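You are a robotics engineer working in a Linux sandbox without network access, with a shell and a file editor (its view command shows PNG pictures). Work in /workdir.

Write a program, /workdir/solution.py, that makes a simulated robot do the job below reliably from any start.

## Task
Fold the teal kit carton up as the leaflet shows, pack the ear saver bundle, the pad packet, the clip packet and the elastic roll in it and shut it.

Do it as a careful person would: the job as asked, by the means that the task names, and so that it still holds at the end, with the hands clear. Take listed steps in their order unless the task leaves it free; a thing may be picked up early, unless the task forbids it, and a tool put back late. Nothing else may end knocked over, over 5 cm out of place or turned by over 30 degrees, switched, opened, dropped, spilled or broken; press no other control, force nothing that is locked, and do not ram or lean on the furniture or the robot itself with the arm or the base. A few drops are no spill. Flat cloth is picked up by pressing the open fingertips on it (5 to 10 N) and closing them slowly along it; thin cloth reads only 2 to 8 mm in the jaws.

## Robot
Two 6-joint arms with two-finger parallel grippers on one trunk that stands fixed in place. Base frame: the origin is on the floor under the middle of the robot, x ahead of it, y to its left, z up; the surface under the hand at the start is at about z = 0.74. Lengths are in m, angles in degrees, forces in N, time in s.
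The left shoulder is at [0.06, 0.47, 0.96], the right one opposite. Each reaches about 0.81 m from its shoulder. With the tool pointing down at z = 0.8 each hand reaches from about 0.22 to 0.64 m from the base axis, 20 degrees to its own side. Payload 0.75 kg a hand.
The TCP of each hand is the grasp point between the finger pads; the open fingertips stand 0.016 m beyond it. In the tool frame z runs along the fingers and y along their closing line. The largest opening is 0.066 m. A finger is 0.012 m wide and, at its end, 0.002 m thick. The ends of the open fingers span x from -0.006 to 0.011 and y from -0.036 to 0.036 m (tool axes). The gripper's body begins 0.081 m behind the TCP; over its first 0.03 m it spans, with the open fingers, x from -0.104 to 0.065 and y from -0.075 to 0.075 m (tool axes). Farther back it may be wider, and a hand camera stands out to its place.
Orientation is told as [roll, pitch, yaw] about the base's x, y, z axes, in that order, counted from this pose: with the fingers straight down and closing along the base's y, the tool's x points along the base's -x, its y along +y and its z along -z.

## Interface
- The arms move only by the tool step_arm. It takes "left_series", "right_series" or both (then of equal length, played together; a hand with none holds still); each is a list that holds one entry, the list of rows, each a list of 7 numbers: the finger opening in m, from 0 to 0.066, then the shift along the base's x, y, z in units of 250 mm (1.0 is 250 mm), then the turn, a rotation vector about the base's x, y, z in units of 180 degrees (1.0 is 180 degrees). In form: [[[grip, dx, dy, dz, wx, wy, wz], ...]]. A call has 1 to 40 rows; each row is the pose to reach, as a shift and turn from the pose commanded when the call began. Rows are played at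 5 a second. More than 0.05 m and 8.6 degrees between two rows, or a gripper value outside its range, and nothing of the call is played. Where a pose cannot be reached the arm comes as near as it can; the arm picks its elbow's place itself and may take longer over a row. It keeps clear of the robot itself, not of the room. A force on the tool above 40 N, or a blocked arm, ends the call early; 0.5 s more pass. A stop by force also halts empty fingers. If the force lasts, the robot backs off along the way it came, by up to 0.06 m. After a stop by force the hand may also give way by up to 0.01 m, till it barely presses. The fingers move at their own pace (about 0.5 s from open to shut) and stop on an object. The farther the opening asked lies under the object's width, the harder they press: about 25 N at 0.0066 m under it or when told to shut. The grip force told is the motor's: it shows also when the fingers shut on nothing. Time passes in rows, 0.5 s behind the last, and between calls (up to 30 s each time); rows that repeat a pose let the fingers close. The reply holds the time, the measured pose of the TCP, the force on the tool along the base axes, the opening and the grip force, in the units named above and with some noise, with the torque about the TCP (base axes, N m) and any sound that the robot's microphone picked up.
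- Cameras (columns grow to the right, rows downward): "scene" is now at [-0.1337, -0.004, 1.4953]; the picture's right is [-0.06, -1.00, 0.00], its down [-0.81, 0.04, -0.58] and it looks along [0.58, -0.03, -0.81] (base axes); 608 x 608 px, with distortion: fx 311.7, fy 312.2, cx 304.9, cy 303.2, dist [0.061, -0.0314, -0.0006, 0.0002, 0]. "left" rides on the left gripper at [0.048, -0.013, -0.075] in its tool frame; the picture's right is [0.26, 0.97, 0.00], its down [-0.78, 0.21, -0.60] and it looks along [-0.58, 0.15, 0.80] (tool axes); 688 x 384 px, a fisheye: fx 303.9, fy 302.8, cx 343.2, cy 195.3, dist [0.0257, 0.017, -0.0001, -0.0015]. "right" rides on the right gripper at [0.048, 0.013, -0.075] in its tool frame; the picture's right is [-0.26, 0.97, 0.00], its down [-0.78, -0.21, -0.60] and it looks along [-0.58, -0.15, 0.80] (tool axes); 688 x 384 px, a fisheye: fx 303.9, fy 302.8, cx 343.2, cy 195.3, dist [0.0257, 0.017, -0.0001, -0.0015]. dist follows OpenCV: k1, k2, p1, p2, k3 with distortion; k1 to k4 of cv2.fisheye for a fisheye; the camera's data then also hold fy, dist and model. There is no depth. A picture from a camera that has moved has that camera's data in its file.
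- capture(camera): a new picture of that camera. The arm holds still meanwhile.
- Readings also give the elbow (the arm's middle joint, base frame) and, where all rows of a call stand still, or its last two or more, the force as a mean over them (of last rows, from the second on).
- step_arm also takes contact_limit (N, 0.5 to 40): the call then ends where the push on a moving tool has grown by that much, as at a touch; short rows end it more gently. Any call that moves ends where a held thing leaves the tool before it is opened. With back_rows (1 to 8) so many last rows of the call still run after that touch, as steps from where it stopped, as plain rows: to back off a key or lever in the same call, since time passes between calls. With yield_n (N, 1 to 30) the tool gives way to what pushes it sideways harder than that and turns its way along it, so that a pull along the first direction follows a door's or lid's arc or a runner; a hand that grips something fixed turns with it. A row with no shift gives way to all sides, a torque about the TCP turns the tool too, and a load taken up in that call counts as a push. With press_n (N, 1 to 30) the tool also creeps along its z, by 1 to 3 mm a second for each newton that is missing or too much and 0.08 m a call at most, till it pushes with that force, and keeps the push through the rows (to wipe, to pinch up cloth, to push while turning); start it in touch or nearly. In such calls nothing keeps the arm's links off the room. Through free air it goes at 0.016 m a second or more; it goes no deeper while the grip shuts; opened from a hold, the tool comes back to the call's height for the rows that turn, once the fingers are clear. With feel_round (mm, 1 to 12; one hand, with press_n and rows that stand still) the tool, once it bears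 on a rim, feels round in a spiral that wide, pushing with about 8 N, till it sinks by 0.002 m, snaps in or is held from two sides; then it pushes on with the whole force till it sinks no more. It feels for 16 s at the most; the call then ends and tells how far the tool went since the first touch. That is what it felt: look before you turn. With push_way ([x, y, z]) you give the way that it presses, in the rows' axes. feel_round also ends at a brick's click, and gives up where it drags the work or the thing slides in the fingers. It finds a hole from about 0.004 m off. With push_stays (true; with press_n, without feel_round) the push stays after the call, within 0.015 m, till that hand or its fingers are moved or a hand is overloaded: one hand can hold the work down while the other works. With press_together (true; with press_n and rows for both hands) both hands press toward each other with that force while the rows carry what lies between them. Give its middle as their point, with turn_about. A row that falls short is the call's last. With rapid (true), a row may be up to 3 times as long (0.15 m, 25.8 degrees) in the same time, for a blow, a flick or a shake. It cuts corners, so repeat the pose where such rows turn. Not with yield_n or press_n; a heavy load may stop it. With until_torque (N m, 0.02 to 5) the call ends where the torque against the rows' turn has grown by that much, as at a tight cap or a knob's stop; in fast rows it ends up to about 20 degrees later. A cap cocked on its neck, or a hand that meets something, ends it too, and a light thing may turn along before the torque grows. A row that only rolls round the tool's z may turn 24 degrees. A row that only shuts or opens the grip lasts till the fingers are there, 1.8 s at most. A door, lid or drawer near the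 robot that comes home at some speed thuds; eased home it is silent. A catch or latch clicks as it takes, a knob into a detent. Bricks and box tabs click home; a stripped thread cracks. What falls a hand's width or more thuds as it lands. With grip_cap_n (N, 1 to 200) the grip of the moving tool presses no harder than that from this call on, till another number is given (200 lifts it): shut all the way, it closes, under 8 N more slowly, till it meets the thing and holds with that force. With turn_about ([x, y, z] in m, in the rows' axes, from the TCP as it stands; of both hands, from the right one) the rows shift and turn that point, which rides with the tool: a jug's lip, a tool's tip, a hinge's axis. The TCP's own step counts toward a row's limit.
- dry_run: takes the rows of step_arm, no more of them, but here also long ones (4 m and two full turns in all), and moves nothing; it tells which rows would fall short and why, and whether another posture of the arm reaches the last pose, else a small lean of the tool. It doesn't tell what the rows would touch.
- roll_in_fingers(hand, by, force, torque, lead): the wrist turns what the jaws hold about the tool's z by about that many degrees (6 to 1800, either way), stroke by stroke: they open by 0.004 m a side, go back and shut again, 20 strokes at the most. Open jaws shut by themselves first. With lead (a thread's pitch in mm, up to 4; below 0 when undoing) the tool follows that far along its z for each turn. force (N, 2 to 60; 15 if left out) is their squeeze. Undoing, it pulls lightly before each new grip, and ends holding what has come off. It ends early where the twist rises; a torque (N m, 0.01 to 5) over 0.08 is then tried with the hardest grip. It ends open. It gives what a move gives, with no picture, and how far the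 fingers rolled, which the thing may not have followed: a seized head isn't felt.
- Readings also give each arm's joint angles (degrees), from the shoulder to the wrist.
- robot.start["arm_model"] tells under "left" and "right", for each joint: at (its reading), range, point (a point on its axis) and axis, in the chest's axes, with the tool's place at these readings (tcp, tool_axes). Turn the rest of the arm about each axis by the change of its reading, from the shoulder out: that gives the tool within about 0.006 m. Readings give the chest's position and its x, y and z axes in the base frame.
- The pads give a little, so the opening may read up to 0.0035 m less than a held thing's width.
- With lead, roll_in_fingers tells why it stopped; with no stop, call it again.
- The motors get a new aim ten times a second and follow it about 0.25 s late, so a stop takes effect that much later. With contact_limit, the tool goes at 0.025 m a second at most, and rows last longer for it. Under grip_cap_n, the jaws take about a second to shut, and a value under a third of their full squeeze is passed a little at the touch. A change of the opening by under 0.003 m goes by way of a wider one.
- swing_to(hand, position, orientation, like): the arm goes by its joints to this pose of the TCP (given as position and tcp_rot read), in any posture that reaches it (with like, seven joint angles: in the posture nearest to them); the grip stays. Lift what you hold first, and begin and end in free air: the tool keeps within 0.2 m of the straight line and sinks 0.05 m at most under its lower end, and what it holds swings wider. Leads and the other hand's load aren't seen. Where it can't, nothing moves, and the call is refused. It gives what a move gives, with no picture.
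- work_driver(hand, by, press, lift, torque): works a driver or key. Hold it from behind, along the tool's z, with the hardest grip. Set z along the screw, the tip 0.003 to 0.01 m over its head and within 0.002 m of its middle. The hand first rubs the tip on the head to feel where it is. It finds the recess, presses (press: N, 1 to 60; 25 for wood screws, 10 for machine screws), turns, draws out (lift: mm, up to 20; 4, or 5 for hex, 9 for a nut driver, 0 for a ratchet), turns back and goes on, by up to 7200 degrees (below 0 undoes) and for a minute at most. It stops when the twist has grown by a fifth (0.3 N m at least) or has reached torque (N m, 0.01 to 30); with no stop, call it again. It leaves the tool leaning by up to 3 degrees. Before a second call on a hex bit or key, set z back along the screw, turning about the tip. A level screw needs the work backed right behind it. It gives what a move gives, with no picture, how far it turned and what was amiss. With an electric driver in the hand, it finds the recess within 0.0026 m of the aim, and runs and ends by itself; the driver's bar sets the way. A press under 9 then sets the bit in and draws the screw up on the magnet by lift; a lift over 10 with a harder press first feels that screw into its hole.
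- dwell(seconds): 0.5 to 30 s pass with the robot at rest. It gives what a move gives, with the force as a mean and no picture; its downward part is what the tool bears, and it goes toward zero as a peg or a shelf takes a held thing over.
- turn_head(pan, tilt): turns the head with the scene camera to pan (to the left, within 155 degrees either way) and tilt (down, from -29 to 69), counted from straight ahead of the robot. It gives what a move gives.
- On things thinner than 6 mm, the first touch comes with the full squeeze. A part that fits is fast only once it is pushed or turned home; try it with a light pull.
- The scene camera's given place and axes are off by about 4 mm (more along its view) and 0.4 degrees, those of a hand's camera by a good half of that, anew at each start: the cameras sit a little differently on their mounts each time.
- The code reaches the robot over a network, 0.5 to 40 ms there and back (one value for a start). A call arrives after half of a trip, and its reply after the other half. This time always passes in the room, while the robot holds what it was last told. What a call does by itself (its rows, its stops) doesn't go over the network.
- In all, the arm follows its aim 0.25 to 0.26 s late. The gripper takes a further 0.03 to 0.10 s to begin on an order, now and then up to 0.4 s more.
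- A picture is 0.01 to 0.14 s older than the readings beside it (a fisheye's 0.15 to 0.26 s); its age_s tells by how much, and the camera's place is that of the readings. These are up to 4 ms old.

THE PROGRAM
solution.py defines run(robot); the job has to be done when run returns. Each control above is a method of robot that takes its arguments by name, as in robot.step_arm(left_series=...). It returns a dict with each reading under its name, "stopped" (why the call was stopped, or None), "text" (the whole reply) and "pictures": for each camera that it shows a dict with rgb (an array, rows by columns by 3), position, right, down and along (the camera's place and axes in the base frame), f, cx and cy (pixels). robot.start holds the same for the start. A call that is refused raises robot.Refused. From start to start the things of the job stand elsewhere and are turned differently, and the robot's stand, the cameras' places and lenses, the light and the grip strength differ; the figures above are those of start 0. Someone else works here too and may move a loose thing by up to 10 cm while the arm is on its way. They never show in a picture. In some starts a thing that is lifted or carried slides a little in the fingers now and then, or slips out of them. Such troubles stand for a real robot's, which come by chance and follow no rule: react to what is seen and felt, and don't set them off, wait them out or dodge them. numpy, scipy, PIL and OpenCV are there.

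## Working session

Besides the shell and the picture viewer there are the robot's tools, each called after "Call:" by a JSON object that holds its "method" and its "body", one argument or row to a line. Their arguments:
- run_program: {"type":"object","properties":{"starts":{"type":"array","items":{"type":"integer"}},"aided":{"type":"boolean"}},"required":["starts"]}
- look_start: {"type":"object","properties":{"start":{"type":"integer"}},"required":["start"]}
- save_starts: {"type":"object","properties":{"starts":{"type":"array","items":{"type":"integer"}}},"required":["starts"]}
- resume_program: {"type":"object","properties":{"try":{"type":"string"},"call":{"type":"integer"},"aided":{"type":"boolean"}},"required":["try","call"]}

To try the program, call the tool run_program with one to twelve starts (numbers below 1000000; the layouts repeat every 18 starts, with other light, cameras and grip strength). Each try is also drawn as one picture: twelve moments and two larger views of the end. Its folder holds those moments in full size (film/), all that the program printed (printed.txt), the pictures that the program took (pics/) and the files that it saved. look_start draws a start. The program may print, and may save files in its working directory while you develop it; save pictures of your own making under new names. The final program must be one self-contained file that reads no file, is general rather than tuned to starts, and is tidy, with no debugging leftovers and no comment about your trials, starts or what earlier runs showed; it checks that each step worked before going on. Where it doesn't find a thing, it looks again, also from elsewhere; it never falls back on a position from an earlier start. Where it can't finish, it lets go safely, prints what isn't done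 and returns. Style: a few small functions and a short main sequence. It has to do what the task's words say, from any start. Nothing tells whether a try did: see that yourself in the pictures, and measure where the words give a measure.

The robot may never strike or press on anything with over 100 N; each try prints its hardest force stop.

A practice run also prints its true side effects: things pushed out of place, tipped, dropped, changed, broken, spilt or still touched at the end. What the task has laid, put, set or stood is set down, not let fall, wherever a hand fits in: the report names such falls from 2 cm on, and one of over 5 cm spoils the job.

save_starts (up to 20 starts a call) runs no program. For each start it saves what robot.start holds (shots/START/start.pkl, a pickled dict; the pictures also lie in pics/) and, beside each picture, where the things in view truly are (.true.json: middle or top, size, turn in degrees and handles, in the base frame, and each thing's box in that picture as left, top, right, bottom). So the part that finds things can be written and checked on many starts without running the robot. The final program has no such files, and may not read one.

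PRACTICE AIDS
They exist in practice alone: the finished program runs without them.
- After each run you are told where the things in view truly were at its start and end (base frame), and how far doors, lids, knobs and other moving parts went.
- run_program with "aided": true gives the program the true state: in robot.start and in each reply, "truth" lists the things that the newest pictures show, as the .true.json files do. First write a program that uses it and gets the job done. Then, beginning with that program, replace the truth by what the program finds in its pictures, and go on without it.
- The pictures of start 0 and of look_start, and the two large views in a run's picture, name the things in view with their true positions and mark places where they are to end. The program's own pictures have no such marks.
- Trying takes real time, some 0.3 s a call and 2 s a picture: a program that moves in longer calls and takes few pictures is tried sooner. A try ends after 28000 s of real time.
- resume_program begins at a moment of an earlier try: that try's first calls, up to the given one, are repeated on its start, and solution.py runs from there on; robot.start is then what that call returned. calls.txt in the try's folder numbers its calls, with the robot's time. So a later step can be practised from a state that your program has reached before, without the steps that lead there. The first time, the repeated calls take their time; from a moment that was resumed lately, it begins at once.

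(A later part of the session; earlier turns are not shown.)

Call:
{"method": "run_program", "body": {
  "starts": [325,347,360,361,362,363,366,367,368,372,373,374],
  "aided": true
}}

```text
start 325: the program ran to its end; ended at 996 s after 515 calls; force stops 2, the hardest at 40 N; side effects: none; picture: runs/117_start325/film.png
truly, at the start (base frame, m): teal kit carton middle [0.325, -0.341, 0.741], turned 161.0 degrees; ear saver bundle middle [0.492, 0.068, 0.75], turned 19.0 degrees; teal kit carton inside top [0.324, -0.343, 0.743], turned 161.0 degrees; pad packet middle [0.462, -0.049, 0.751], turned 45.0 degrees; clip packet middle [0.293, 0.063, 0.751], turned -95.0 degrees; elastic roll middle [0.337, -0.065, 0.75], turned -125.0 degrees; teal kit carton left side middle [0.442, -0.38, 0.741], turned to 0.0 degrees (shut 90.0, open 0.0); teal kit carton left back ear middle [0.401, -0.501, 0.741], turned to 0.0 degrees (shut 90.0, open 0.0); teal kit carton left front ear middle [0.482, -0.26, 0.741], turned to -0.0 degrees (shut 90.0, open 0.0); leaflet middle [0.692, -0.392, 0.873], turned -82.0 degrees; teal kit carton back wall middle [0.284, -0.463, 0.741], turned to -0.0 degrees (shut 90.0, open 0.0); teal kit carton front wall middle [0.366, -0.22, 0.741], turned to -0.0 degrees (shut 90.0, open 0.0); teal kit carton wall top middle [0.375, -0.191, 0.741], turned to -0.0 degrees (shut 90.0, open 0.0); teal kit carton inner wall middle [0.385, -0.163, 0.741], turned to -0.0 degrees (shut 90.0, open 0.0); wide pad middle [0.245, 0.23, 0.749], turned -85.0 degrees; teal kit carton right side middle [0.208, -0.302, 0.741], turned to 0.0 degrees (shut 90.0, open 0.0)
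truly, at the end (base frame, m): teal kit carton middle [0.354, -0.012, 0.741], turned 178.0 degrees; teal kit carton inside top [0.354, -0.014, 0.743], turned 178.0 degrees; temple pad middle [0.3, 0.43, 0.749], turned -93.0 degrees; temple pad middle [0.3, 0.365, 0.749], turned -86.0 degrees; wide pad middle [0.245, 0.37, 0.749], turned -94.0 degrees; wide pad middle [0.245, 0.44, 0.749], turned -87.0 degrees; chin guard middle [0.391, 0.34, 0.747], turned -88.0 degrees; wide pad middle [0.245, 0.3, 0.749], turned -88.0 degrees; shield visor middle [0.499, 0.341, 0.82], turned -93.0 degrees; wide pad middle [0.245, 0.23, 0.749], turned -85.0 degrees; teal kit carton back wall middle [0.351, -0.115, 0.768], turned to 87.7 degrees (shut 90.0, open 0.0); teal kit carton right back ear middle [0.283, -0.108, 0.768], turned to 90.0 degrees (shut 90.0, open 0.0); teal kit carton wall top middle [0.357, 0.086, 0.794], turned to 91.6 degrees (shut 90.0, open 0.0); teal kit carton front wall middle [0.357, 0.089, 0.768], turned to 89.5 degrees (shut 90.0, open 0.0); teal kit carton inner wall middle [0.357, 0.082, 0.768], turned to 87.7 degrees (shut 90.0, open 0.0); teal kit carton lid flap middle [0.357, 0.078, 0.77], turned to 86.8 degrees (shut 90.0, open 0.0)
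truly, parts that move: teal kit carton left side turns from 90 (shut) to 0 (open) degrees: 0 at the start, 0 to 144 on the way, 90.4 at the end; teal kit carton left back ear turns from 90 (shut) to 0 (open) degrees: 0 at the start, -17.4 to 172 on the way, 90.3 at the end; teal kit carton left front ear turns from 90 (shut) to 0 (open) degrees: -0 at the start, -17.1 to 150.9 on the way, 89.6 at the end; teal kit carton back wall turns from 90 (shut) to 0 (open) degrees: -0 at the start, -2.5 to 90.5 on the way, 87.7 at the end; teal kit carton front wall turns from 90 (shut) to 0 (open) degrees: -0 at the start, -0 to 90.5 on the way, 89.5 at the end; teal kit carton wall top turns from 90 (shut) to 0 (open) degrees: -0 at the start, -0.1 to 92.3 on the way, 91.6 at the end; teal kit carton inner wall turns from 90 (shut) to 0 (open) degrees: -0 at the start, -0 to 110.3 on the way, 87.7 at the end; teal kit carton right side turns from 90 (shut) to 0 (open) degrees: 0 at the start, 0 to 149 on the way, 89.4 at the end

start 347: the program ran to its end; ended at 932 s after 496 calls; force stops 2, the hardest at 40 N; side effects: ear saver bundle was let fall 2 cm into its place; picture: runs/117_start347/film.png
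truly, at the start (base frame, m): teal kit carton middle [0.374, -0.347, 0.741], turned 174.0 degrees; ear saver bundle middle [0.441, 0.112, 0.75], turned -64.0 degrees; teal kit carton inside top [0.374, -0.349, 0.743], turned 174.0 degrees; pad packet middle [0.442, -0.023, 0.751], turned -1.0 degrees; clip packet middle [0.54, -0.014, 0.751], turned -126.0 degrees; elastic roll middle [0.345, -0.071, 0.75], turned 86.0 degrees; teal kit carton left side middle [0.496, -0.361, 0.741], turned to 0.0 degrees (shut 90.0, open 0.0); teal kit carton front wall middle [0.388, -0.22, 0.741], turned to -0.0 degrees (shut 90.0, open 0.0); teal kit carton left front ear middle [0.51, -0.234, 0.741], turned to -0.0 degrees (shut 90.0, open 0.0); teal kit carton wall top middle [0.391, -0.19, 0.741], turned to -0.0 degrees (shut 90.0, open 0.0); teal kit carton back wall middle [0.36, -0.475, 0.741], turned to -0.0 degrees (shut 90.0, open 0.0); teal kit carton right side middle [0.252, -0.334, 0.741], turned to 0.0 degrees (shut 90.0, open 0.0); teal kit carton inner wall middle [0.395, -0.161, 0.741], turned to -0.0 degrees (shut 90.0, open 0.0); teal kit carton left back ear middle [0.482, -0.488, 0.741], turned to 0.0 degrees (shut 90.0, open 0.0); teal kit carton right front ear middle [0.266, -0.207, 0.741], turned to -0.0 degrees (shut 90.0, open 0.0); teal kit carton right back ear middle [0.238, -0.461, 0.741], turned to 0.0 degrees (shut 90.0, open 0.0)
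truly, at the end (base frame, m): teal kit carton middle [0.376, -0.006, 0.741], turned 177.0 degrees; teal kit carton inside top [0.376, -0.008, 0.743], turned 177.0 degrees; wide pad middle [0.295, 0.37, 0.749], turned -94.0 degrees; wide pad middle [0.295, 0.44, 0.749], turned -87.0 degrees; temple pad middle [0.35, 0.365, 0.749], turned -86.0 degrees; temple pad middle [0.35, 0.43, 0.749], turned -93.0 degrees; wide pad middle [0.295, 0.3, 0.749], turned -88.0 degrees; chin guard middle [0.441, 0.34, 0.747], turned -88.0 degrees; wide pad middle [0.295, 0.23, 0.749], turned -85.0 degrees; shield visor middle [0.549, 0.341, 0.82], turned -93.0 degrees; teal kit carton wall top middle [0.381, 0.092, 0.795], turned to 85.7 degrees (shut 90.0, open 0.0); teal kit carton back wall middle [0.371, -0.109, 0.768], turned to 87.7 degrees (shut 90.0, open 0.0); teal kit carton front wall middle [0.381, 0.095, 0.768], turned to 89.5 degrees (shut 90.0, open 0.0); teal kit carton inner wall middle [0.381, 0.088, 0.769], turned to 93.5 degrees (shut 90.0, open 0.0); teal kit carton lid flap middle [0.381, 0.084, 0.771], turned to 87.0 degrees (shut 90.0, open 0.0); teal kit carton lid middle [0.376, -0.013, 0.794], turned to 92.8 degrees (shut 90.0, open 0.0)
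truly, parts that move: teal kit carton left side turns from 90 (shut) to 0 (open) degrees: 0 at the start, 0 to 143.7 on the way, 90.6 at the end; teal kit carton front wall turns from 90 (shut) to 0 (open) degrees: -0 at the start, -0 to 90.5 on the way, 89.5 at the end; teal kit carton left front ear turns from 90 (shut) to 0 (open) degrees: -0 at the start, -16.5 to 154.7 on the way, 89.6 at the end; teal kit carton wall top turns from 90 (shut) to 0 (open) degrees: -0 at the start, -0.1 to 93.7 on the way, 85.7 at the end; teal kit carton back wall turns from 90 (shut) to 0 (open) degrees: -0 at the start, -1.6 to 90.5 on the way, 87.7 at the end; teal kit carton right side turns from 90 (shut) to 0 (open) degrees: 0 at the start, 0 to 150 on the way, 90.9 at the end; teal kit carton inner wall turns from 90 (shut) to 0 (open) degrees: -0 at the start, -0.1 to 109.1 on the way, 93.5 at the end; teal kit carton left back ear turns from 90 (shut) to 0 (open) degrees: 0 at the start, -16.7 to 172 on the way, 89.7 at the end

start 360: the program ran to its end; ended at 853 s after 432 calls; force stops 2, the hardest at 40 N; side effects: none; picture: runs/117_start360/film.png
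truly, at the start (base frame, m): teal kit carton middle [0.444, -0.228, 0.741], turned 170.0 degrees; ear saver bundle middle [0.297, 0.033, 0.75], turned 141.0 degrees; teal kit carton inside top [0.444, -0.23, 0.743], turned 170.0 degrees; pad packet middle [0.518, 0.07, 0.751], turned 31.0 degrees; clip packet middle [0.508, 0.167, 0.751], turned -26.0 degrees; elastic roll middle [0.254, 0.193, 0.75], turned -111.0 degrees; teal kit carton right side middle [0.323, -0.206, 0.741], turned to 0.0 degrees (shut 90.0, open 0.0); teal kit carton right front ear middle [0.346, -0.081, 0.741], turned to -0.0 degrees (shut 90.0, open 0.0); teal kit carton front wall middle [0.467, -0.102, 0.741], turned to -0.0 degrees (shut 90.0, open 0.0); wide pad middle [0.245, 0.28, 0.749], turned -85.0 degrees; teal kit carton wall top middle [0.473, -0.073, 0.741], turned to -0.0 degrees (shut 90.0, open 0.0); teal kit carton right back ear middle [0.3, -0.332, 0.741], turned to 0.0 degrees (shut 90.0, open 0.0); teal kit carton inner wall middle [0.478, -0.044, 0.741], turned to 0.0 degrees (shut 90.0, open 0.0); teal kit carton back wall middle [0.421, -0.354, 0.741], turned to -0.0 degrees (shut 90.0, open 0.0); wide pad middle [0.245, 0.35, 0.749], turned -88.0 degrees; shield visor middle [0.499, 0.391, 0.82], turned -93.0 degrees
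truly, at the end (base frame, m): teal kit carton middle [0.376, -0.01, 0.741], turned -179.0 degrees; teal kit carton inside top [0.376, -0.012, 0.743], turned -179.0 degrees; temple pad middle [0.3, 0.415, 0.749], turned -86.0 degrees; wide pad middle [0.245, 0.42, 0.749], turned -94.0 degrees; temple pad middle [0.3, 0.48, 0.749], turned -93.0 degrees; wide pad middle [0.245, 0.35, 0.749], turned -88.0 degrees; chin guard middle [0.391, 0.39, 0.747], turned -88.0 degrees; wide pad middle [0.245, 0.49, 0.749], turned -87.0 degrees; shield visor middle [0.499, 0.391, 0.82], turned -93.0 degrees; wide pad middle [0.245, 0.28, 0.749], turned -85.0 degrees; teal kit carton back wall middle [0.378, -0.113, 0.768], turned to 87.7 degrees (shut 90.0, open 0.0); teal kit carton wall top middle [0.374, 0.088, 0.794], turned to 92.0 degrees (shut 90.0, open 0.0); teal kit carton front wall middle [0.374, 0.091, 0.768], turned to 89.5 degrees (shut 90.0, open 0.0); teal kit carton inner wall middle [0.374, 0.084, 0.768], turned to 87.2 degrees (shut 90.0, open 0.0); teal kit carton lid middle [0.376, -0.017, 0.792], turned to 93.6 degrees (shut 90.0, open 0.0); teal kit carton right lid wing middle [0.287, -0.016, 0.771], turned to 99.1 degrees (shut 90.0, open 0.0)
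truly, parts that move: teal kit carton right side turns from 90 (shut) to 0 (open) degrees: 0 at the start, 0 to 151.6 on the way, 90.4 at the end; teal kit carton right front ear turns from 90 (shut) to 0 (open) degrees: -0 at the start, -41.7 to 150 on the way, 89.6 at the end; teal kit carton front wall turns from 90 (shut) to 0 (open) degrees: -0 at the start, -0 to 90.5 on the way, 89.5 at the end; teal kit carton wall top turns from 90 (shut) to 0 (open) degrees: -0 at the start, -0.1 to 95.9 on the way, 92 at the end; teal kit carton right back ear turns from 90 (shut) to 0 (open) degrees: 0 at the start, -42 to 172 on the way, 89.5 at the end; teal kit carton inner wall turns from 90 (shut) to 0 (open) degrees: 0 at the start, -0.1 to 112.8 on the way, 87.2 at the end; teal kit carton back wall turns from 90 (shut) to 0 (open) degrees: -0 at the start, -3.2 to 90.5 on the way, 87.7 at the end; teal kit carton right lid wing turns from 90 (shut) to 0 (open) degrees: 0 at the start, -0.1 to 172 on the way, 99.1 at the end

start 361: the program ran to its end; ended at 979 s after 491 calls; force stops 1, the hardest at 40 N; side effects: none; picture: runs/117_start361/film.png
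truly, at the start (base frame, m): teal kit carton middle [0.325, -0.341, 0.741], turned 161.0 degrees; ear saver bundle middle [0.492, 0.068, 0.75], turned 19.0 degrees; teal kit carton inside top [0.324, -0.343, 0.743], turned 161.0 degrees; pad packet middle [0.462, -0.049, 0.751], turned 45.0 degrees; clip packet middle [0.293, 0.063, 0.751], turned -95.0 degrees; elastic roll middle [0.337, -0.065, 0.75], turned -125.0 degrees; teal kit carton front wall middle [0.366, -0.22, 0.741], turned to -0.0 degrees (shut 90.0, open 0.0); teal kit carton wall top middle [0.375, -0.191, 0.741], turned to -0.0 degrees (shut 90.0, open 0.0); teal kit carton right side middle [0.208, -0.302, 0.741], turned to 0.0 degrees (shut 90.0, open 0.0); teal kit carton inner wall middle [0.385, -0.163, 0.741], turned to -0.0 degrees (shut 90.0, open 0.0); teal kit carton left side middle [0.442, -0.38, 0.741], turned to 0.0 degrees (shut 90.0, open 0.0); teal kit carton right front ear middle [0.249, -0.181, 0.741], turned to -0.0 degrees (shut 90.0, open 0.0); teal kit carton left front ear middle [0.482, -0.26, 0.741], turned to -0.0 degrees (shut 90.0, open 0.0); teal kit carton back wall middle [0.284, -0.463, 0.741], turned to -0.0 degrees (shut 90.0, open 0.0); wide pad middle [0.245, 0.23, 0.749], turned -85.0 degrees; teal kit carton right back ear middle [0.168, -0.423, 0.741], turned to 0.0 degrees (shut 90.0, open 0.0)
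truly, at the end (base frame, m): teal kit carton middle [0.363, -0.011, 0.741], turned 180.0 degrees; teal kit carton inside top [0.363, -0.013, 0.743], turned 180.0 degrees; temple pad middle [0.3, 0.43, 0.749], turned -93.0 degrees; temple pad middle [0.3, 0.365, 0.749], turned -86.0 degrees; wide pad middle [0.245, 0.37, 0.749], turned -94.0 degrees; wide pad middle [0.245, 0.44, 0.749], turned -87.0 degrees; wide pad middle [0.245, 0.3, 0.749], turned -88.0 degrees; chin guard middle [0.391, 0.34, 0.747], turned -88.0 degrees; shield visor middle [0.499, 0.341, 0.82], turned -93.0 degrees; wide pad middle [0.245, 0.23, 0.749], turned -85.0 degrees; teal kit carton back wall middle [0.362, -0.114, 0.768], turned to 87.8 degrees (shut 90.0, open 0.0); teal kit carton wall top middle [0.363, 0.087, 0.794], turned to 93.8 degrees (shut 90.0, open 0.0); teal kit carton front wall middle [0.363, 0.091, 0.768], turned to 89.5 degrees (shut 90.0, open 0.0); teal kit carton inner wall middle [0.363, 0.084, 0.768], turned to 85.4 degrees (shut 90.0, open 0.0); leaflet middle [0.699, -0.392, 0.873], turned -84.0 degrees; teal kit carton lid middle [0.363, -0.018, 0.791], turned to 94.2 degrees (shut 90.0, open 0.0)
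truly, parts that move: teal kit carton front wall turns from 90 (shut) to 0 (open) degrees: -0 at the start, -0 to 90.5 on the way, 89.5 at the end; teal kit carton wall top turns from 90 (shut) to 0 (open) degrees: -0 at the start, -0.1 to 94.2 on the way, 93.8 at the end; teal kit carton right side turns from 90 (shut) to 0 (open) degrees: 0 at the start, 0 to 149.7 on the way, 90.3 at the end; teal kit carton inner wall turns from 90 (shut) to 0 (open) degrees: -0 at the start, -0.1 to 109.1 on the way, 85.4 at the end; teal kit carton left side turns from 90 (shut) to 0 (open) degrees: 0 at the start, -0.3 to 143.8 on the way, 90.6 at the end; teal kit carton right front ear turns from 90 (shut) to 0 (open) degrees: -0 at the start, -33.9 to 149.5 on the way, 89.6 at the end; teal kit carton left front ear turns from 90 (shut) to 0 (open) degrees: -0 at the start, -16.7 to 152.6 on the way, 89.6 at the end; teal kit carton back wall turns from 90 (shut) to 0 (open) degrees: -0 at the start, -3.4 to 90.5 on the way, 87.8 at the end

start 362: the program ran to its end; ended at 921 s after 467 calls; force stops 2, the hardest at 40 N; side effects: none; picture: runs/117_start362/film.png
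truly, at the start (base frame, m): teal kit carton middle [0.467, -0.305, 0.741], turned 160.0 degrees; ear saver bundle middle [0.326, 0.008, 0.75], turned -115.0 degrees; teal kit carton inside top [0.466, -0.306, 0.743], turned 160.0 degrees; pad packet middle [0.608, 0.105, 0.751], turned -16.0 degrees; clip packet middle [0.49, 0.074, 0.751], turned 0.0 degrees; elastic roll middle [0.497, -0.011, 0.75], turned -36.0 degrees; teal kit carton right side middle [0.351, -0.262, 0.741], turned to 0.0 degrees (shut 90.0, open 0.0); teal kit carton right front ear middle [0.396, -0.143, 0.741], turned to -0.0 degrees (shut 90.0, open 0.0); teal kit carton right back ear middle [0.308, -0.382, 0.741], turned to 0.0 degrees (shut 90.0, open 0.0); teal kit carton front wall middle [0.511, -0.184, 0.741], turned to -0.0 degrees (shut 90.0, open 0.0); teal kit carton back wall middle [0.423, -0.425, 0.741], turned to -0.0 degrees (shut 90.0, open 0.0); teal kit carton wall top middle [0.522, -0.156, 0.741], turned to -0.0 degrees (shut 90.0, open 0.0); wide pad middle [0.295, 0.23, 0.749], turned -85.0 degrees; teal kit carton inner wall middle [0.532, -0.129, 0.741], turned to 0.0 degrees (shut 90.0, open 0.0); teal kit carton left side middle [0.583, -0.347, 0.741], turned to 0.0 degrees (shut 90.0, open 0.0); teal kit carton left front ear middle [0.627, -0.228, 0.741], turned to -0.0 degrees (shut 90.0, open 0.0)
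truly, at the end (base frame, m): teal kit carton middle [0.367, -0.018, 0.741], turned 178.0 degrees; teal kit carton inside top [0.367, -0.019, 0.743], turned 178.0 degrees; wide pad middle [0.295, 0.37, 0.749], turned -94.0 degrees; wide pad middle [0.295, 0.44, 0.749], turned -87.0 degrees; temple pad middle [0.35, 0.43, 0.749], turned -93.0 degrees; temple pad middle [0.35, 0.365, 0.749], turned -86.0 degrees; wide pad middle [0.295, 0.3, 0.749], turned -88.0 degrees; chin guard middle [0.441, 0.34, 0.747], turned -88.0 degrees; wide pad middle [0.295, 0.23, 0.749], turned -85.0 degrees; shield visor middle [0.549, 0.34, 0.82], turned -93.0 degrees; teal kit carton back wall middle [0.363, -0.12, 0.768], turned to 87.8 degrees (shut 90.0, open 0.0); teal kit carton wall top middle [0.371, 0.081, 0.795], turned to 87.0 degrees (shut 90.0, open 0.0); teal kit carton front wall middle [0.371, 0.084, 0.768], turned to 89.5 degrees (shut 90.0, open 0.0); teal kit carton inner wall middle [0.371, 0.077, 0.769], turned to 92.2 degrees (shut 90.0, open 0.0); teal kit carton lid middle [0.367, -0.025, 0.791], turned to 94.2 degrees (shut 90.0, open 0.0); teal kit carton right lid wing middle [0.278, -0.018, 0.77], turned to 98.5 degrees (shut 90.0, open 0.0)
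truly, parts that move: teal kit carton right side turns from 90 (shut) to 0 (open) degrees: 0 at the start, -0.1 to 147 on the way, 91.1 at the end; teal kit carton right front ear turns from 90 (shut) to 0 (open) degrees: -0 at the start, -25.3 to 152 on the way, 89.6 at the end; teal kit carton right back ear turns from 90 (shut) to 0 (open) degrees: 0 at the start, -25.6 to 172 on the way, 89.5 at the end; teal kit carton front wall turns from 90 (shut) to 0 (open) degrees: -0 at the start, -0 to 90.5 on the way, 89.5 at the end; teal kit carton back wall turns from 90 (shut) to 0 (open) degrees: -0 at the start, -1.6 to 90.5 on the way, 87.8 at the end; teal kit carton wall top turns from 90 (shut) to 0 (open) degrees: -0 at the start, -0.1 to 94.7 on the way, 87 at the end; teal kit carton inner wall turns from 90 (shut) to 0 (open) degrees: 0 at the start, -0.1 to 110.2 on the way, 92.2 at the end; teal kit carton left side turns from 90 (shut) to 0 (open) degrees: 0 at the start, -0.1 to 144.6 on the way, 90.8 at the end

start 363: the program ran to its end; ended at 917 s after 464 calls; force stops 1, the hardest at 40 N; side effects: none; picture: runs/117_start363/film.png
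truly, at the start (base frame, m): teal kit carton middle [0.389, -0.296, 0.741], turned 169.0 degrees; ear saver bundle middle [0.234, 0.028, 0.75], turned -80.0 degrees; teal kit carton inside top [0.389, -0.298, 0.743], turned 169.0 degrees; pad packet middle [0.474, 0.028, 0.751], turned -176.0 degrees; clip packet middle [0.318, 0.253, 0.751], turned -86.0 degrees; elastic roll middle [0.369, 0.02, 0.75], turned 156.0 degrees; teal kit carton right side middle [0.269, -0.272, 0.741], turned to 0.0 degrees (shut 90.0, open 0.0); teal kit carton front wall middle [0.415, -0.17, 0.741], turned to -0.0 degrees (shut 90.0, open 0.0); teal kit carton right front ear middle [0.294, -0.147, 0.741], turned to -0.0 degrees (shut 90.0, open 0.0); teal kit carton wall top middle [0.421, -0.141, 0.741], turned to -0.0 degrees (shut 90.0, open 0.0); teal kit carton back wall middle [0.364, -0.422, 0.741], turned to -0.0 degrees (shut 90.0, open 0.0); teal kit carton left side middle [0.51, -0.32, 0.741], turned to 0.0 degrees (shut 90.0, open 0.0); teal kit carton inner wall middle [0.426, -0.112, 0.741], turned to 0.0 degrees (shut 90.0, open 0.0); teal kit carton right back ear middle [0.244, -0.397, 0.741], turned to 0.0 degrees (shut 90.0, open 0.0); teal kit carton left front ear middle [0.535, -0.195, 0.741], turned to -0.0 degrees (shut 90.0, open 0.0); teal kit carton left back ear middle [0.485, -0.445, 0.741], turned to 0.0 degrees (shut 90.0, open 0.0)
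truly, at the end (base frame, m): teal kit carton middle [0.378, -0.011, 0.741], turned 179.0 degrees; teal kit carton inside top [0.378, -0.012, 0.743], turned 179.0 degrees; shield visor middle [0.449, 0.39, 0.82], turned -93.0 degrees; chin guard middle [0.341, 0.39, 0.747], turned -88.0 degrees; temple pad middle [0.25, 0.415, 0.749], turned -86.0 degrees; temple pad middle [0.25, 0.48, 0.749], turned -93.0 degrees; teal kit carton back wall middle [0.375, -0.113, 0.768], turned to 87.7 degrees (shut 90.0, open 0.0); teal kit carton wall top middle [0.38, 0.088, 0.795], turned to 89.2 degrees (shut 90.0, open 0.0); teal kit carton front wall middle [0.38, 0.091, 0.768], turned to 89.5 degrees (shut 90.0, open 0.0); teal kit carton inner wall middle [0.38, 0.084, 0.769], turned to 90.1 degrees (shut 90.0, open 0.0); teal kit carton lid flap middle [0.38, 0.08, 0.769], turned to 86.6 degrees (shut 90.0, open 0.0); leaflet middle [0.69, -0.303, 0.873], turned -101.0 degrees; teal kit carton lid middle [0.377, -0.018, 0.793], turned to 93.2 degrees (shut 90.0, open 0.0); teal kit carton right lid wing middle [0.289, -0.012, 0.772], turned to 99.1 degrees (shut 90.0, open 0.0); teal kit carton right side middle [0.282, -0.008, 0.768], turned to 91.2 degrees (shut 90.0, open 0.0)
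truly, parts that move: teal kit carton right side turns from 90 (shut) to 0 (open) degrees: 0 at the start, 0 to 150.2 on the way, 91.2 at the end; teal kit carton front wall turns from 90 (shut) to 0 (open) degrees: -0 at the start, -0 to 90.5 on the way, 89.5 at the end; teal kit carton right front ear turns from 90 (shut) to 0 (open) degrees: -0 at the start, -35.5 to 148.3 on the way, 89.6 at the end; teal kit carton wall top turns from 90 (shut) to 0 (open) degrees: -0 at the start, -0.1 to 95.8 on the way, 89.2 at the end; teal kit carton back wall turns from 90 (shut) to 0 (open) degrees: -0 at the start, -4.3 to 90.5 on the way, 87.7 at the end; teal kit carton left side turns from 90 (shut) to 0 (open) degrees: 0 at the start, -0.4 to 143.8 on the way, 90.9 at the end; teal kit carton inner wall turns from 90 (shut) to 0 (open) degrees: 0 at the start, -0.1 to 109.4 on the way, 90.1 at the end; teal kit carton right back ear turns from 90 (shut) to 0 (open) degrees: 0 at the start, -36 to 172 on the way, 89.5 at the end

start 366: the program ran to its end; ended at 907 s after 469 calls; force stops 1, the hardest at 40 N; side effects: none; picture: runs/117_start366/film.png
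truly, at the start (base frame, m): teal kit carton middle [0.304, -0.138, 0.741], turned -179.0 degrees; ear saver bundle middle [0.243, 0.178, 0.75], turned -84.0 degrees; teal kit carton inside top [0.304, -0.14, 0.743], turned -179.0 degrees; pad packet middle [0.487, 0.204, 0.751], turned -149.0 degrees; clip packet middle [0.389, 0.292, 0.751], turned 84.0 degrees; elastic roll middle [0.558, 0.021, 0.75], turned 102.0 degrees; teal kit carton left side middle [0.427, -0.136, 0.741], turned to 0.0 degrees (shut 90.0, open 0.0); teal kit carton back wall middle [0.306, -0.267, 0.741], turned to -0.0 degrees (shut 90.0, open 0.0); teal kit carton front wall middle [0.301, -0.01, 0.741], turned to -0.0 degrees (shut 90.0, open 0.0); teal kit carton right side middle [0.18, -0.14, 0.741], turned to -0.0 degrees (shut 90.0, open 0.0); teal kit carton left back ear middle [0.429, -0.264, 0.741], turned to 0.0 degrees (shut 90.0, open 0.0); teal kit carton wall top middle [0.301, 0.02, 0.741], turned to -0.0 degrees (shut 90.0, open 0.0); teal kit carton left front ear middle [0.424, -0.009, 0.741], turned to -0.0 degrees (shut 90.0, open 0.0); teal kit carton inner wall middle [0.3, 0.049, 0.741], turned to 0.0 degrees (shut 90.0, open 0.0); teal kit carton right back ear middle [0.183, -0.268, 0.741], turned to 0.0 degrees (shut 90.0, open 0.0); teal kit carton right front ear middle [0.178, -0.013, 0.741], turned to -0.0 degrees (shut 90.0, open 0.0)
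truly, at the end (base frame, m): teal kit carton middle [0.363, -0.006, 0.741], turned 180.0 degrees; teal kit carton inside top [0.363, -0.008, 0.743], turned 180.0 degrees; wide pad middle [0.245, 0.38, 0.749], turned -85.0 degrees; wide pad middle [0.245, 0.45, 0.749], turned -88.0 degrees; temple pad middle [0.3, 0.515, 0.749], turned -86.0 degrees; wide pad middle [0.245, 0.52, 0.749], turned -94.0 degrees; chin guard middle [0.391, 0.49, 0.747], turned -88.0 degrees; shield visor middle [0.499, 0.491, 0.82], turned -93.0 degrees; temple pad middle [0.3, 0.58, 0.749], turned -93.0 degrees; wide pad middle [0.245, 0.59, 0.749], turned -87.0 degrees; teal kit carton back wall middle [0.363, -0.109, 0.768], turned to 87.8 degrees (shut 90.0, open 0.0); teal kit carton wall top middle [0.363, 0.092, 0.794], turned to 90.6 degrees (shut 90.0, open 0.0); teal kit carton front wall middle [0.363, 0.096, 0.768], turned to 89.5 degrees (shut 90.0, open 0.0); teal kit carton inner wall middle [0.363, 0.089, 0.768], turned to 88.7 degrees (shut 90.0, open 0.0); teal kit carton lid middle [0.363, -0.013, 0.792], turned to 93.6 degrees (shut 90.0, open 0.0); teal kit carton right lid wing middle [0.275, -0.01, 0.771], turned to 100.3 degrees (shut 90.0, open 0.0)
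truly, parts that move: teal kit carton left side turns from 90 (shut) to 0 (open) degrees: 0 at the start, -0.1 to 143 on the way, 90.6 at the end; teal kit carton back wall turns from 90 (shut) to 0 (open) degrees: -0 at the start, -3.3 to 90.5 on the way, 87.8 at the end; teal kit carton front wall turns from 90 (shut) to 0 (open) degrees: -0 at the start, -0 to 90.5 on the way, 89.5 at the end; teal kit carton right side turns from 90 (shut) to 0 (open) degrees: -0 at the start, -0.1 to 147.9 on the way, 91.1 at the end; teal kit carton left back ear turns from 90 (shut) to 0 (open) degrees: 0 at the start, -14.8 to 172 on the way, 90.1 at the end; teal kit carton wall top turns from 90 (shut) to 0 (open) degrees: -0 at the start, -0.1 to 90.9 on the way, 90.6 at the end; teal kit carton left front ear turns from 90 (shut) to 0 (open) degrees: -0 at the start, -14.6 to 153 on the way, 89.6 at the end; teal kit carton inner wall turns from 90 (shut) to 0 (open) degrees: 0 at the start, 0 to 110.5 on the way, 88.7 at the end

start 367: the program ran to its end; ended at 936 s after 491 calls; force stops 1, the hardest at 40 N; side effects: none; picture: runs/117_start367/film.png
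truly, at the start (base frame, m): teal kit carton middle [0.392, -0.112, 0.741], turned 157.0 degrees; ear saver bundle middle [0.268, 0.258, 0.75], turned 41.0 degrees; teal kit carton inside top [0.392, -0.113, 0.743], turned 157.0 degrees; pad packet middle [0.545, 0.148, 0.751], turned -6.0 degrees; clip packet middle [0.456, 0.219, 0.751], turned -101.0 degrees; elastic roll middle [0.308, 0.144, 0.75], turned 180.0 degrees; shield visor middle [0.499, 0.49, 0.82], turned -93.0 degrees; teal kit carton inner wall middle [0.465, 0.061, 0.741], turned to 0.0 degrees (shut 90.0, open 0.0); wide pad middle [0.245, 0.38, 0.749], turned -85.0 degrees; teal kit carton right side middle [0.279, -0.064, 0.741], turned to 0.0 degrees (shut 90.0, open 0.0); teal kit carton wall top middle [0.454, 0.034, 0.741], turned to -0.0 degrees (shut 90.0, open 0.0); teal kit carton right front ear middle [0.329, 0.054, 0.741], turned to -0.0 degrees (shut 90.0, open 0.0); chin guard middle [0.391, 0.49, 0.747], turned -88.0 degrees; teal kit carton front wall middle [0.442, 0.006, 0.741], turned to -0.0 degrees (shut 90.0, open 0.0); teal kit carton right back ear middle [0.229, -0.182, 0.741], turned to 0.0 degrees (shut 90.0, open 0.0); wide pad middle [0.245, 0.45, 0.749], turned -88.0 degrees
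truly, at the end (base frame, m): teal kit carton middle [0.378, -0.01, 0.741], turned 176.0 degrees; teal kit carton inside top [0.378, -0.011, 0.743], turned 176.0 degrees; wide pad middle [0.245, 0.38, 0.749], turned -85.0 degrees; wide pad middle [0.245, 0.45, 0.749], turned -88.0 degrees; temple pad middle [0.3, 0.515, 0.749], turned -86.0 degrees; chin guard middle [0.391, 0.49, 0.747], turned -88.0 degrees; wide pad middle [0.245, 0.52, 0.749], turned -94.0 degrees; shield visor middle [0.499, 0.49, 0.82], turned -93.0 degrees; temple pad middle [0.3, 0.58, 0.749], turned -93.0 degrees; wide pad middle [0.245, 0.59, 0.749], turned -87.0 degrees; teal kit carton back wall middle [0.371, -0.112, 0.768], turned to 87.7 degrees (shut 90.0, open 0.0); teal kit carton wall top middle [0.385, 0.089, 0.794], turned to 91.8 degrees (shut 90.0, open 0.0); teal kit carton front wall middle [0.385, 0.092, 0.768], turned to 89.5 degrees (shut 90.0, open 0.0); teal kit carton inner wall middle [0.384, 0.085, 0.768], turned to 87.4 degrees (shut 90.0, open 0.0); teal kit carton lid middle [0.377, -0.017, 0.792], turned to 93.7 degrees (shut 90.0, open 0.0); teal kit carton right lid wing middle [0.289, -0.008, 0.771], turned to 98.8 degrees (shut 90.0, open 0.0)
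truly, parts that move: teal kit carton inner wall turns from 90 (shut) to 0 (open) degrees: 0 at the start, -0.1 to 105.9 on the way, 87.4 at the end; teal kit carton right side turns from 90 (shut) to 0 (open) degrees: 0 at the start, -0.1 to 148.9 on the way, 91 at the end; teal kit carton wall top turns from 90 (shut) to 0 (open) degrees: -0 at the start, -0.1 to 96.2 on the way, 91.8 at the end; teal kit carton right front ear turns from 90 (shut) to 0 (open) degrees: -0 at the start, -30.5 to 150.3 on the way, 89.6 at the end; teal kit carton front wall turns from 90 (shut) to 0 (open) degrees: -0 at the start, -0 to 90.5 on the way, 89.5 at the end; teal kit carton right back ear turns from 90 (shut) to 0 (open) degrees: 0 at the start, -31 to 172 on the way, 89.5 at the end; teal kit carton lid turns from 90 (shut) to 0 (open) degrees: 0 at the start, -1.6 to 93.7 on the way, 93.7 at the end; teal kit carton lid flap turns from 90 (shut) to 0 (open) degrees: 0 at the start, -1.4 to 121.4 on the way, 86.1 at the end

start 368: the program ran to its end; ended at 238 s after 147 calls; force stops 0; side effects: none; picture: runs/117_start368/film.png
truly, at the start (base frame, m): teal kit carton middle [0.487, -0.317, 0.741], turned -175.0 degrees; ear saver bundle middle [0.326, 0.026, 0.75], turned 69.0 degrees; teal kit carton inside top [0.487, -0.319, 0.743], turned -175.0 degrees; pad packet middle [0.435, 0.163, 0.751], turned -114.0 degrees; clip packet middle [0.591, 0.047, 0.751], turned 133.0 degrees; elastic roll middle [0.506, 0.036, 0.75], turned 82.0 degrees; teal kit carton right side middle [0.364, -0.328, 0.741], turned to 0.0 degrees (shut 90.0, open 0.0); teal kit carton right front ear middle [0.354, -0.201, 0.741], turned to -0.0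 degrees (shut 90.0, open 0.0); teal kit carton front wall middle [0.476, -0.189, 0.741], turned to -0.0 degrees (shut 90.0, open 0.0); teal kit carton wall top middle [0.474, -0.16, 0.741], turned to -0.0 degrees (shut 90.0, open 0.0); teal kit carton right back ear middle [0.375, -0.455, 0.741], turned to 0.0 degrees (shut 90.0, open 0.0); teal kit carton inner wall middle [0.471, -0.13, 0.741], turned to 0.0 degrees (shut 90.0, open 0.0); wide pad middle [0.295, 0.23, 0.749], turned -85.0 degrees; teal kit carton back wall middle [0.498, -0.445, 0.741], turned to -0.0 degrees (shut 90.0, open 0.0); teal kit carton left side middle [0.61, -0.307, 0.741], turned to 0.0 degrees (shut 90.0, open 0.0); teal kit carton left front ear middle [0.599, -0.18, 0.741], turned to -0.0 degrees (shut 90.0, open 0.0)
truly, at the end (base frame, m): teal kit carton middle [0.487, -0.317, 0.741], turned -175.0 degrees; ear saver bundle middle [0.354, 0.212, 0.75], turned 89.0 degrees; teal kit carton inside top [0.487, -0.319, 0.743], turned -175.0 degrees; pad packet middle [0.435, 0.163, 0.751], turned -114.0 degrees; clip packet middle [0.599, -0.031, 0.751], turned 134.0 degrees; elastic roll middle [0.506, 0.036, 0.75], turned 82.0 degrees; wide pad middle [0.295, 0.37, 0.749], turned -94.0 degrees; wide pad middle [0.295, 0.44, 0.749], turned -87.0 degrees; temple pad middle [0.35, 0.43, 0.749], turned -93.0 degrees; temple pad middle [0.35, 0.365, 0.749], turned -86.0 degrees; wide pad middle [0.295, 0.3, 0.749], turned -88.0 degrees; teal kit carton right side middle [0.364, -0.328, 0.741], turned to 0.0 degrees (shut 90.0, open 0.0); teal kit carton right back ear middle [0.375, -0.455, 0.741], turned to 0.0 degrees (shut 90.0, open 0.0); chin guard middle [0.441, 0.34, 0.747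], turned -88.0 degrees; wide pad middle [0.295, 0.23, 0.749], turned -85.0 degrees; shield visor middle [0.549, 0.341, 0.82], turned -93.0 degrees
truly, parts that move: teal kit carton right side turns from 90 (shut) to 0 (open) degrees: 0 at the start, 0 to 0 on the way, 0 at the end; teal kit carton right front ear turns from 90 (shut) to 0 (open) degrees: -0 at the start, -0 to -0 on the way, -0 at the end; teal kit carton front wall turns from 90 (shut) to 0 (open) degrees: -0 at the start, -0 to -0 on the way, -0 at the end; teal kit carton wall top turns from 90 (shut) to 0 (open) degrees: -0 at the start, -0 to -0 on the way, -0 at the end; teal kit carton right back ear turns from 90 (shut) to 0 (open) degrees: 0 at the start, 0 to 0 on the way, 0 at the end; teal kit carton inner wall turns from 90 (shut) to 0 (open) degrees: 0 at the start, 0 to 0 on the way, 0 at the end; teal kit carton back wall turns from 90 (shut) to 0 (open) degrees: -0 at the start, -0 to -0 on the way, -0 at the end; teal kit carton left side turns from 90 (shut) to 0 (open) degrees: 0 at the start, 0 to 0 on the way, 0 at the end

start 372: the program ran to its end; ended at 958 s after 484 calls; force stops 1, the hardest at 40 N; side effects: none; picture: runs/117_start372/film.png
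truly, at the start (base frame, m): teal kit carton middle [0.493, -0.318, 0.741], turned 175.0 degrees; ear saver bundle middle [0.324, 0.075, 0.75], turned -142.0 degrees; teal kit carton inside top [0.493, -0.32, 0.743], turned 175.0 degrees; pad packet middle [0.482, 0.094, 0.751], turned -176.0 degrees; clip packet middle [0.574, -0.042, 0.751], turned -116.0 degrees; elastic roll middle [0.472, -0.047, 0.75], turned -58.0 degrees; teal kit carton right side middle [0.37, -0.307, 0.741], turned to 0.0 degrees (shut 90.0, open 0.0); teal kit carton right front ear middle [0.382, -0.18, 0.741], turned to -0.0 degrees (shut 90.0, open 0.0); wide pad middle [0.295, 0.23, 0.749], turned -85.0 degrees; teal kit carton inner wall middle [0.511, -0.132, 0.741], turned to 0.0 degrees (shut 90.0, open 0.0); teal kit carton right back ear middle [0.359, -0.434, 0.741], turned to 0.0 degrees (shut 90.0, open 0.0); teal kit carton wall top middle [0.508, -0.161, 0.741], turned to -0.0 degrees (shut 90.0, open 0.0); teal kit carton back wall middle [0.481, -0.446, 0.741], turned to -0.0 degrees (shut 90.0, open 0.0); teal kit carton front wall middle [0.505, -0.191, 0.741], turned to -0.0 degrees (shut 90.0, open 0.0); wide pad middle [0.295, 0.3, 0.749], turned -88.0 degrees; teal kit carton left side middle [0.616, -0.33, 0.741], turned to 0.0 degrees (shut 90.0, open 0.0)
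truly, at the end (base frame, m): teal kit carton middle [0.375, -0.011, 0.741], turned 179.0 degrees; teal kit carton inside top [0.375, -0.012, 0.743], turned 179.0 degrees; wide pad middle [0.295, 0.37, 0.749], turned -94.0 degrees; wide pad middle [0.295, 0.44, 0.749], turned -87.0 degrees; temple pad middle [0.35, 0.43, 0.749], turned -93.0 degrees; temple pad middle [0.35, 0.365, 0.749], turned -86.0 degrees; wide pad middle [0.295, 0.3, 0.749], turned -88.0 degrees; chin guard middle [0.441, 0.34, 0.747], turned -88.0 degrees; wide pad middle [0.295, 0.23, 0.749], turned -85.0 degrees; shield visor middle [0.549, 0.34, 0.82], turned -93.0 degrees; teal kit carton right back ear middle [0.306, -0.108, 0.768], turned to 89.7 degrees (shut 90.0, open 0.0); teal kit carton back wall middle [0.373, -0.113, 0.768], turned to 87.9 degrees (shut 90.0, open 0.0); teal kit carton wall top middle [0.376, 0.088, 0.794], turned to 90.8 degrees (shut 90.0, open 0.0); teal kit carton front wall middle [0.376, 0.091, 0.768], turned to 89.5 degrees (shut 90.0, open 0.0); teal kit carton inner wall middle [0.376, 0.084, 0.768], turned to 88.4 degrees (shut 90.0, open 0.0); teal kit carton lid middle [0.375, -0.018, 0.792], turned to 93.6 degrees (shut 90.0, open 0.0)
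truly, parts that move: teal kit carton right side turns from 90 (shut) to 0 (open) degrees: 0 at the start, -0.1 to 148.5 on the way, 89.5 at the end; teal kit carton right front ear turns from 90 (shut) to 0 (open) degrees: -0 at the start, -28.4 to 149.9 on the way, 89.6 at the end; teal kit carton inner wall turns from 90 (shut) to 0 (open) degrees: 0 at the start, -0.1 to 109.3 on the way, 88.4 at the end; teal kit carton right back ear turns from 90 (shut) to 0 (open) degrees: 0 at the start, -28.9 to 172 on the way, 89.7 at the end; teal kit carton wall top turns from 90 (shut) to 0 (open) degrees: -0 at the start, -0.1 to 93.4 on the way, 90.8 at the end; teal kit carton back wall turns from 90 (shut) to 0 (open) degrees: -0 at the start, -2.8 to 90.5 on the way, 87.9 at the end; teal kit carton front wall turns from 90 (shut) to 0 (open) degrees: -0 at the start, -0.2 to 90.5 on the way, 89.5 at the end; teal kit carton left side turns from 90 (shut) to 0 (open) degrees: 0 at the start, -0.1 to 135.6 on the way, 89.5 at the end

start 373: the program ran to its end; ended at 966 s after 487 calls; force stops 1, the hardest at 40 N; side effects: none; picture: runs/117_start373/film.png
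truly, at the start (base frame, m): teal kit carton middle [0.419, -0.347, 0.741], turned 159.0 degrees; ear saver bundle middle [0.415, 0.154, 0.75], turned -166.0 degrees; teal kit carton inside top [0.419, -0.349, 0.743], turned 159.0 degrees; pad packet middle [0.492, -0.039, 0.751], turned 26.0 degrees; clip packet middle [0.616, -0.043, 0.751], turned -139.0 degrees; elastic roll middle [0.37, -0.008, 0.75], turned -162.0 degrees; teal kit carton right side middle [0.304, -0.303, 0.741], turned to 0.0 degrees (shut 90.0, open 0.0); teal kit carton back wall middle [0.374, -0.467, 0.741], turned to -0.0 degrees (shut 90.0, open 0.0); teal kit carton right back ear middle [0.259, -0.423, 0.741], turned to 0.0 degrees (shut 90.0, open 0.0); teal kit carton front wall middle [0.465, -0.227, 0.741], turned to -0.0 degrees (shut 90.0, open 0.0); teal kit carton left side middle [0.535, -0.391, 0.741], turned to 0.0 degrees (shut 90.0, open 0.0); teal kit carton right front ear middle [0.349, -0.184, 0.741], turned to -0.0 degrees (shut 90.0, open 0.0); teal kit carton wall top middle [0.475, -0.199, 0.741], turned to -0.0 degrees (shut 90.0, open 0.0); teal kit carton left back ear middle [0.489, -0.51, 0.741], turned to 0.0 degrees (shut 90.0, open 0.0); teal kit carton inner wall middle [0.486, -0.172, 0.741], turned to 0.0 degrees (shut 90.0, open 0.0); teal kit carton left front ear middle [0.579, -0.271, 0.741], turned to -0.0 degrees (shut 90.0, open 0.0)
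truly, at the end (base frame, m): teal kit carton middle [0.373, -0.016, 0.741], turned 179.0 degrees; teal kit carton inside top [0.373, -0.018, 0.743], turned 179.0 degrees; wide pad middle [0.295, 0.37, 0.749], turned -94.0 degrees; wide pad middle [0.295, 0.44, 0.749], turned -87.0 degrees; temple pad middle [0.35, 0.43, 0.749], turned -93.0 degrees; temple pad middle [0.35, 0.365, 0.749], turned -86.0 degrees; wide pad middle [0.295, 0.3, 0.749], turned -88.0 degrees; chin guard middle [0.441, 0.34, 0.747], turned -88.0 degrees; wide pad middle [0.295, 0.23, 0.749], turned -85.0 degrees; shield visor middle [0.549, 0.341, 0.82], turned -93.0 degrees; teal kit carton back wall middle [0.371, -0.119, 0.768], turned to 87.8 degrees (shut 90.0, open 0.0); teal kit carton wall top middle [0.376, 0.082, 0.795], turned to 90.5 degrees (shut 90.0, open 0.0); teal kit carton front wall middle [0.376, 0.086, 0.768], turned to 89.5 degrees (shut 90.0, open 0.0); teal kit carton inner wall middle [0.376, 0.079, 0.768], turned to 88.7 degrees (shut 90.0, open 0.0); teal kit carton lid middle [0.373, -0.023, 0.792], turned to 94.0 degrees (shut 90.0, open 0.0); teal kit carton right lid wing middle [0.284, -0.018, 0.771], turned to 98.1 degrees (shut 90.0, open 0.0)
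truly, parts that move: teal kit carton right side turns from 90 (shut) to 0 (open) degrees: 0 at the start, -0.1 to 149.1 on the way, 90.9 at the end; teal kit carton back wall turns from 90 (shut) to 0 (open) degrees: -0 at the start, -4.1 to 90.5 on the way, 87.8 at the end; teal kit carton right back ear turns from 90 (shut) to 0 (open) degrees: 0 at the start, -31.7 to 172 on the way, 89.5 at the end; teal kit carton front wall turns from 90 (shut) to 0 (open) degrees: -0 at the start, -0 to 90.5 on the way, 89.5 at the end; teal kit carton left side turns from 90 (shut) to 0 (open) degrees: 0 at the start, -0.2 to 145.5 on the way, 90.6 at the end; teal kit carton right front ear turns from 90 (shut) to 0 (open) degrees: -0 at the start, -31.2 to 153.3 on the way, 89.6 at the end; teal kit carton wall top turns from 90 (shut) to 0 (open) degrees: -0 at the start, -0.1 to 96.2 on the way, 90.5 at the end; teal kit carton left back ear turns from 90 (shut) to 0 (open) degrees: 0 at the start, -21.4 to 172 on the way, 89.5 at the end

start 374: the program ran to its end; ended at 928 s after 471 calls; force stops 0; side effects: none; picture: runs/117_start374/film.png
truly, at the start (base frame, m): teal kit carton middle [0.41, -0.268, 0.741], turned -149.0 degrees; ear saver bundle middle [0.314, 0.107, 0.75], turned -76.0 degrees; teal kit carton inside top [0.411, -0.27, 0.743], turned -149.0 degrees; pad packet middle [0.519, -0.006, 0.751], turned -108.0 degrees; clip packet middle [0.425, 0.132, 0.751], turned -82.0 degrees; elastic roll middle [0.399, 0.039, 0.75], turned 87.0 degrees; teal kit carton right side middle [0.304, -0.332, 0.741], turned to 0.0 degrees (shut 90.0, open 0.0); teal kit carton back wall middle [0.476, -0.378, 0.741], turned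 to -0.0 degrees (shut 90.0, open 0.0); teal kit carton front wall middle [0.343, -0.158, 0.741], turned to -0.0 degrees (shut 90.0, open 0.0); teal kit carton right back ear middle [0.371, -0.441, 0.741], turned to 0.0 degrees (shut 90.0, open 0.0); teal kit carton right front ear middle [0.239, -0.223, 0.741], turned to -0.0 degrees (shut 90.0, open 0.0); teal kit carton wall top middle [0.328, -0.133, 0.741], turned to -0.0 degrees (shut 90.0, open 0.0); teal kit carton left side middle [0.515, -0.204, 0.741], turned to 0.0 degrees (shut 90.0, open 0.0); teal kit carton inner wall middle [0.313, -0.108, 0.741], turned to 0.0 degrees (shut 90.0, open 0.0); teal kit carton left back ear middle [0.581, -0.314, 0.741], turned to 0.0 degrees (shut 90.0, open 0.0); teal kit carton left front ear middle [0.449, -0.095, 0.741], turned to -0.0 degrees (shut 90.0, open 0.0)
truly, at the end (base frame, m): teal kit carton middle [0.372, -0.011, 0.741], turned 180.0 degrees; teal kit carton inside top [0.372, -0.013, 0.743], turned 180.0 degrees; wide pad middle [0.295, 0.37, 0.749], turned -94.0 degrees; wide pad middle [0.295, 0.44, 0.749], turned -87.0 degrees; temple pad middle [0.35, 0.43, 0.749], turned -93.0 degrees; temple pad middle [0.35, 0.365, 0.749], turned -86.0 degrees; wide pad middle [0.295, 0.3, 0.749], turned -88.0 degrees; chin guard middle [0.441, 0.34, 0.747], turned -88.0 degrees; wide pad middle [0.295, 0.23, 0.749], turned -85.0 degrees; shield visor middle [0.549, 0.34, 0.82], turned -93.0 degrees; teal kit carton back wall middle [0.372, -0.113, 0.768], turned to 87.7 degrees (shut 90.0, open 0.0); teal kit carton wall top middle [0.372, 0.088, 0.794], turned to 90.6 degrees (shut 90.0, open 0.0); teal kit carton front wall middle [0.372, 0.091, 0.768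], turned to 89.5 degrees (shut 90.0, open 0.0); teal kit carton inner wall middle [0.372, 0.084, 0.768], turned to 88.7 degrees (shut 90.0, open 0.0); teal kit carton lid flap middle [0.372, 0.079, 0.77], turned to 86.8 degrees (shut 90.0, open 0.0); teal kit carton lid middle [0.372, -0.018, 0.793], turned to 93.0 degrees (shut 90.0, open 0.0)
truly, parts that move: teal kit carton right side turns from 90 (shut) to 0 (open) degrees: 0 at the start, -0.1 to 148.2 on the way, 91.2 at the end; teal kit carton back wall turns from 90 (shut) to 0 (open) degrees: -0 at the start, -3.3 to 90.5 on the way, 87.7 at the end; teal kit carton front wall turns from 90 (shut) to 0 (open) degrees: -0 at the start, -0 to 90.5 on the way, 89.5 at the end; teal kit carton right back ear turns from 90 (shut) to 0 (open) degrees: 0 at the start, -28.3 to 172 on the way, 89.5 at the end; teal kit carton right front ear turns from 90 (shut) to 0 (open) degrees: -0 at the start, -27.9 to 147.2 on the way, 89.6 at the end; teal kit carton wall top turns from 90 (shut) to 0 (open) degrees: -0 at the start, -0.1 to 90.8 on the way, 90.6 at the end; teal kit carton left side turns from 90 (shut) to 0 (open) degrees: 0 at the start, -0.1 to 144.4 on the way, 91.1 at the end; teal kit carton inner wall turns from 90 (shut) to 0 (open) degrees: 0 at the start, -0.1 to 110.5 on the way, 88.7 at the end
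```

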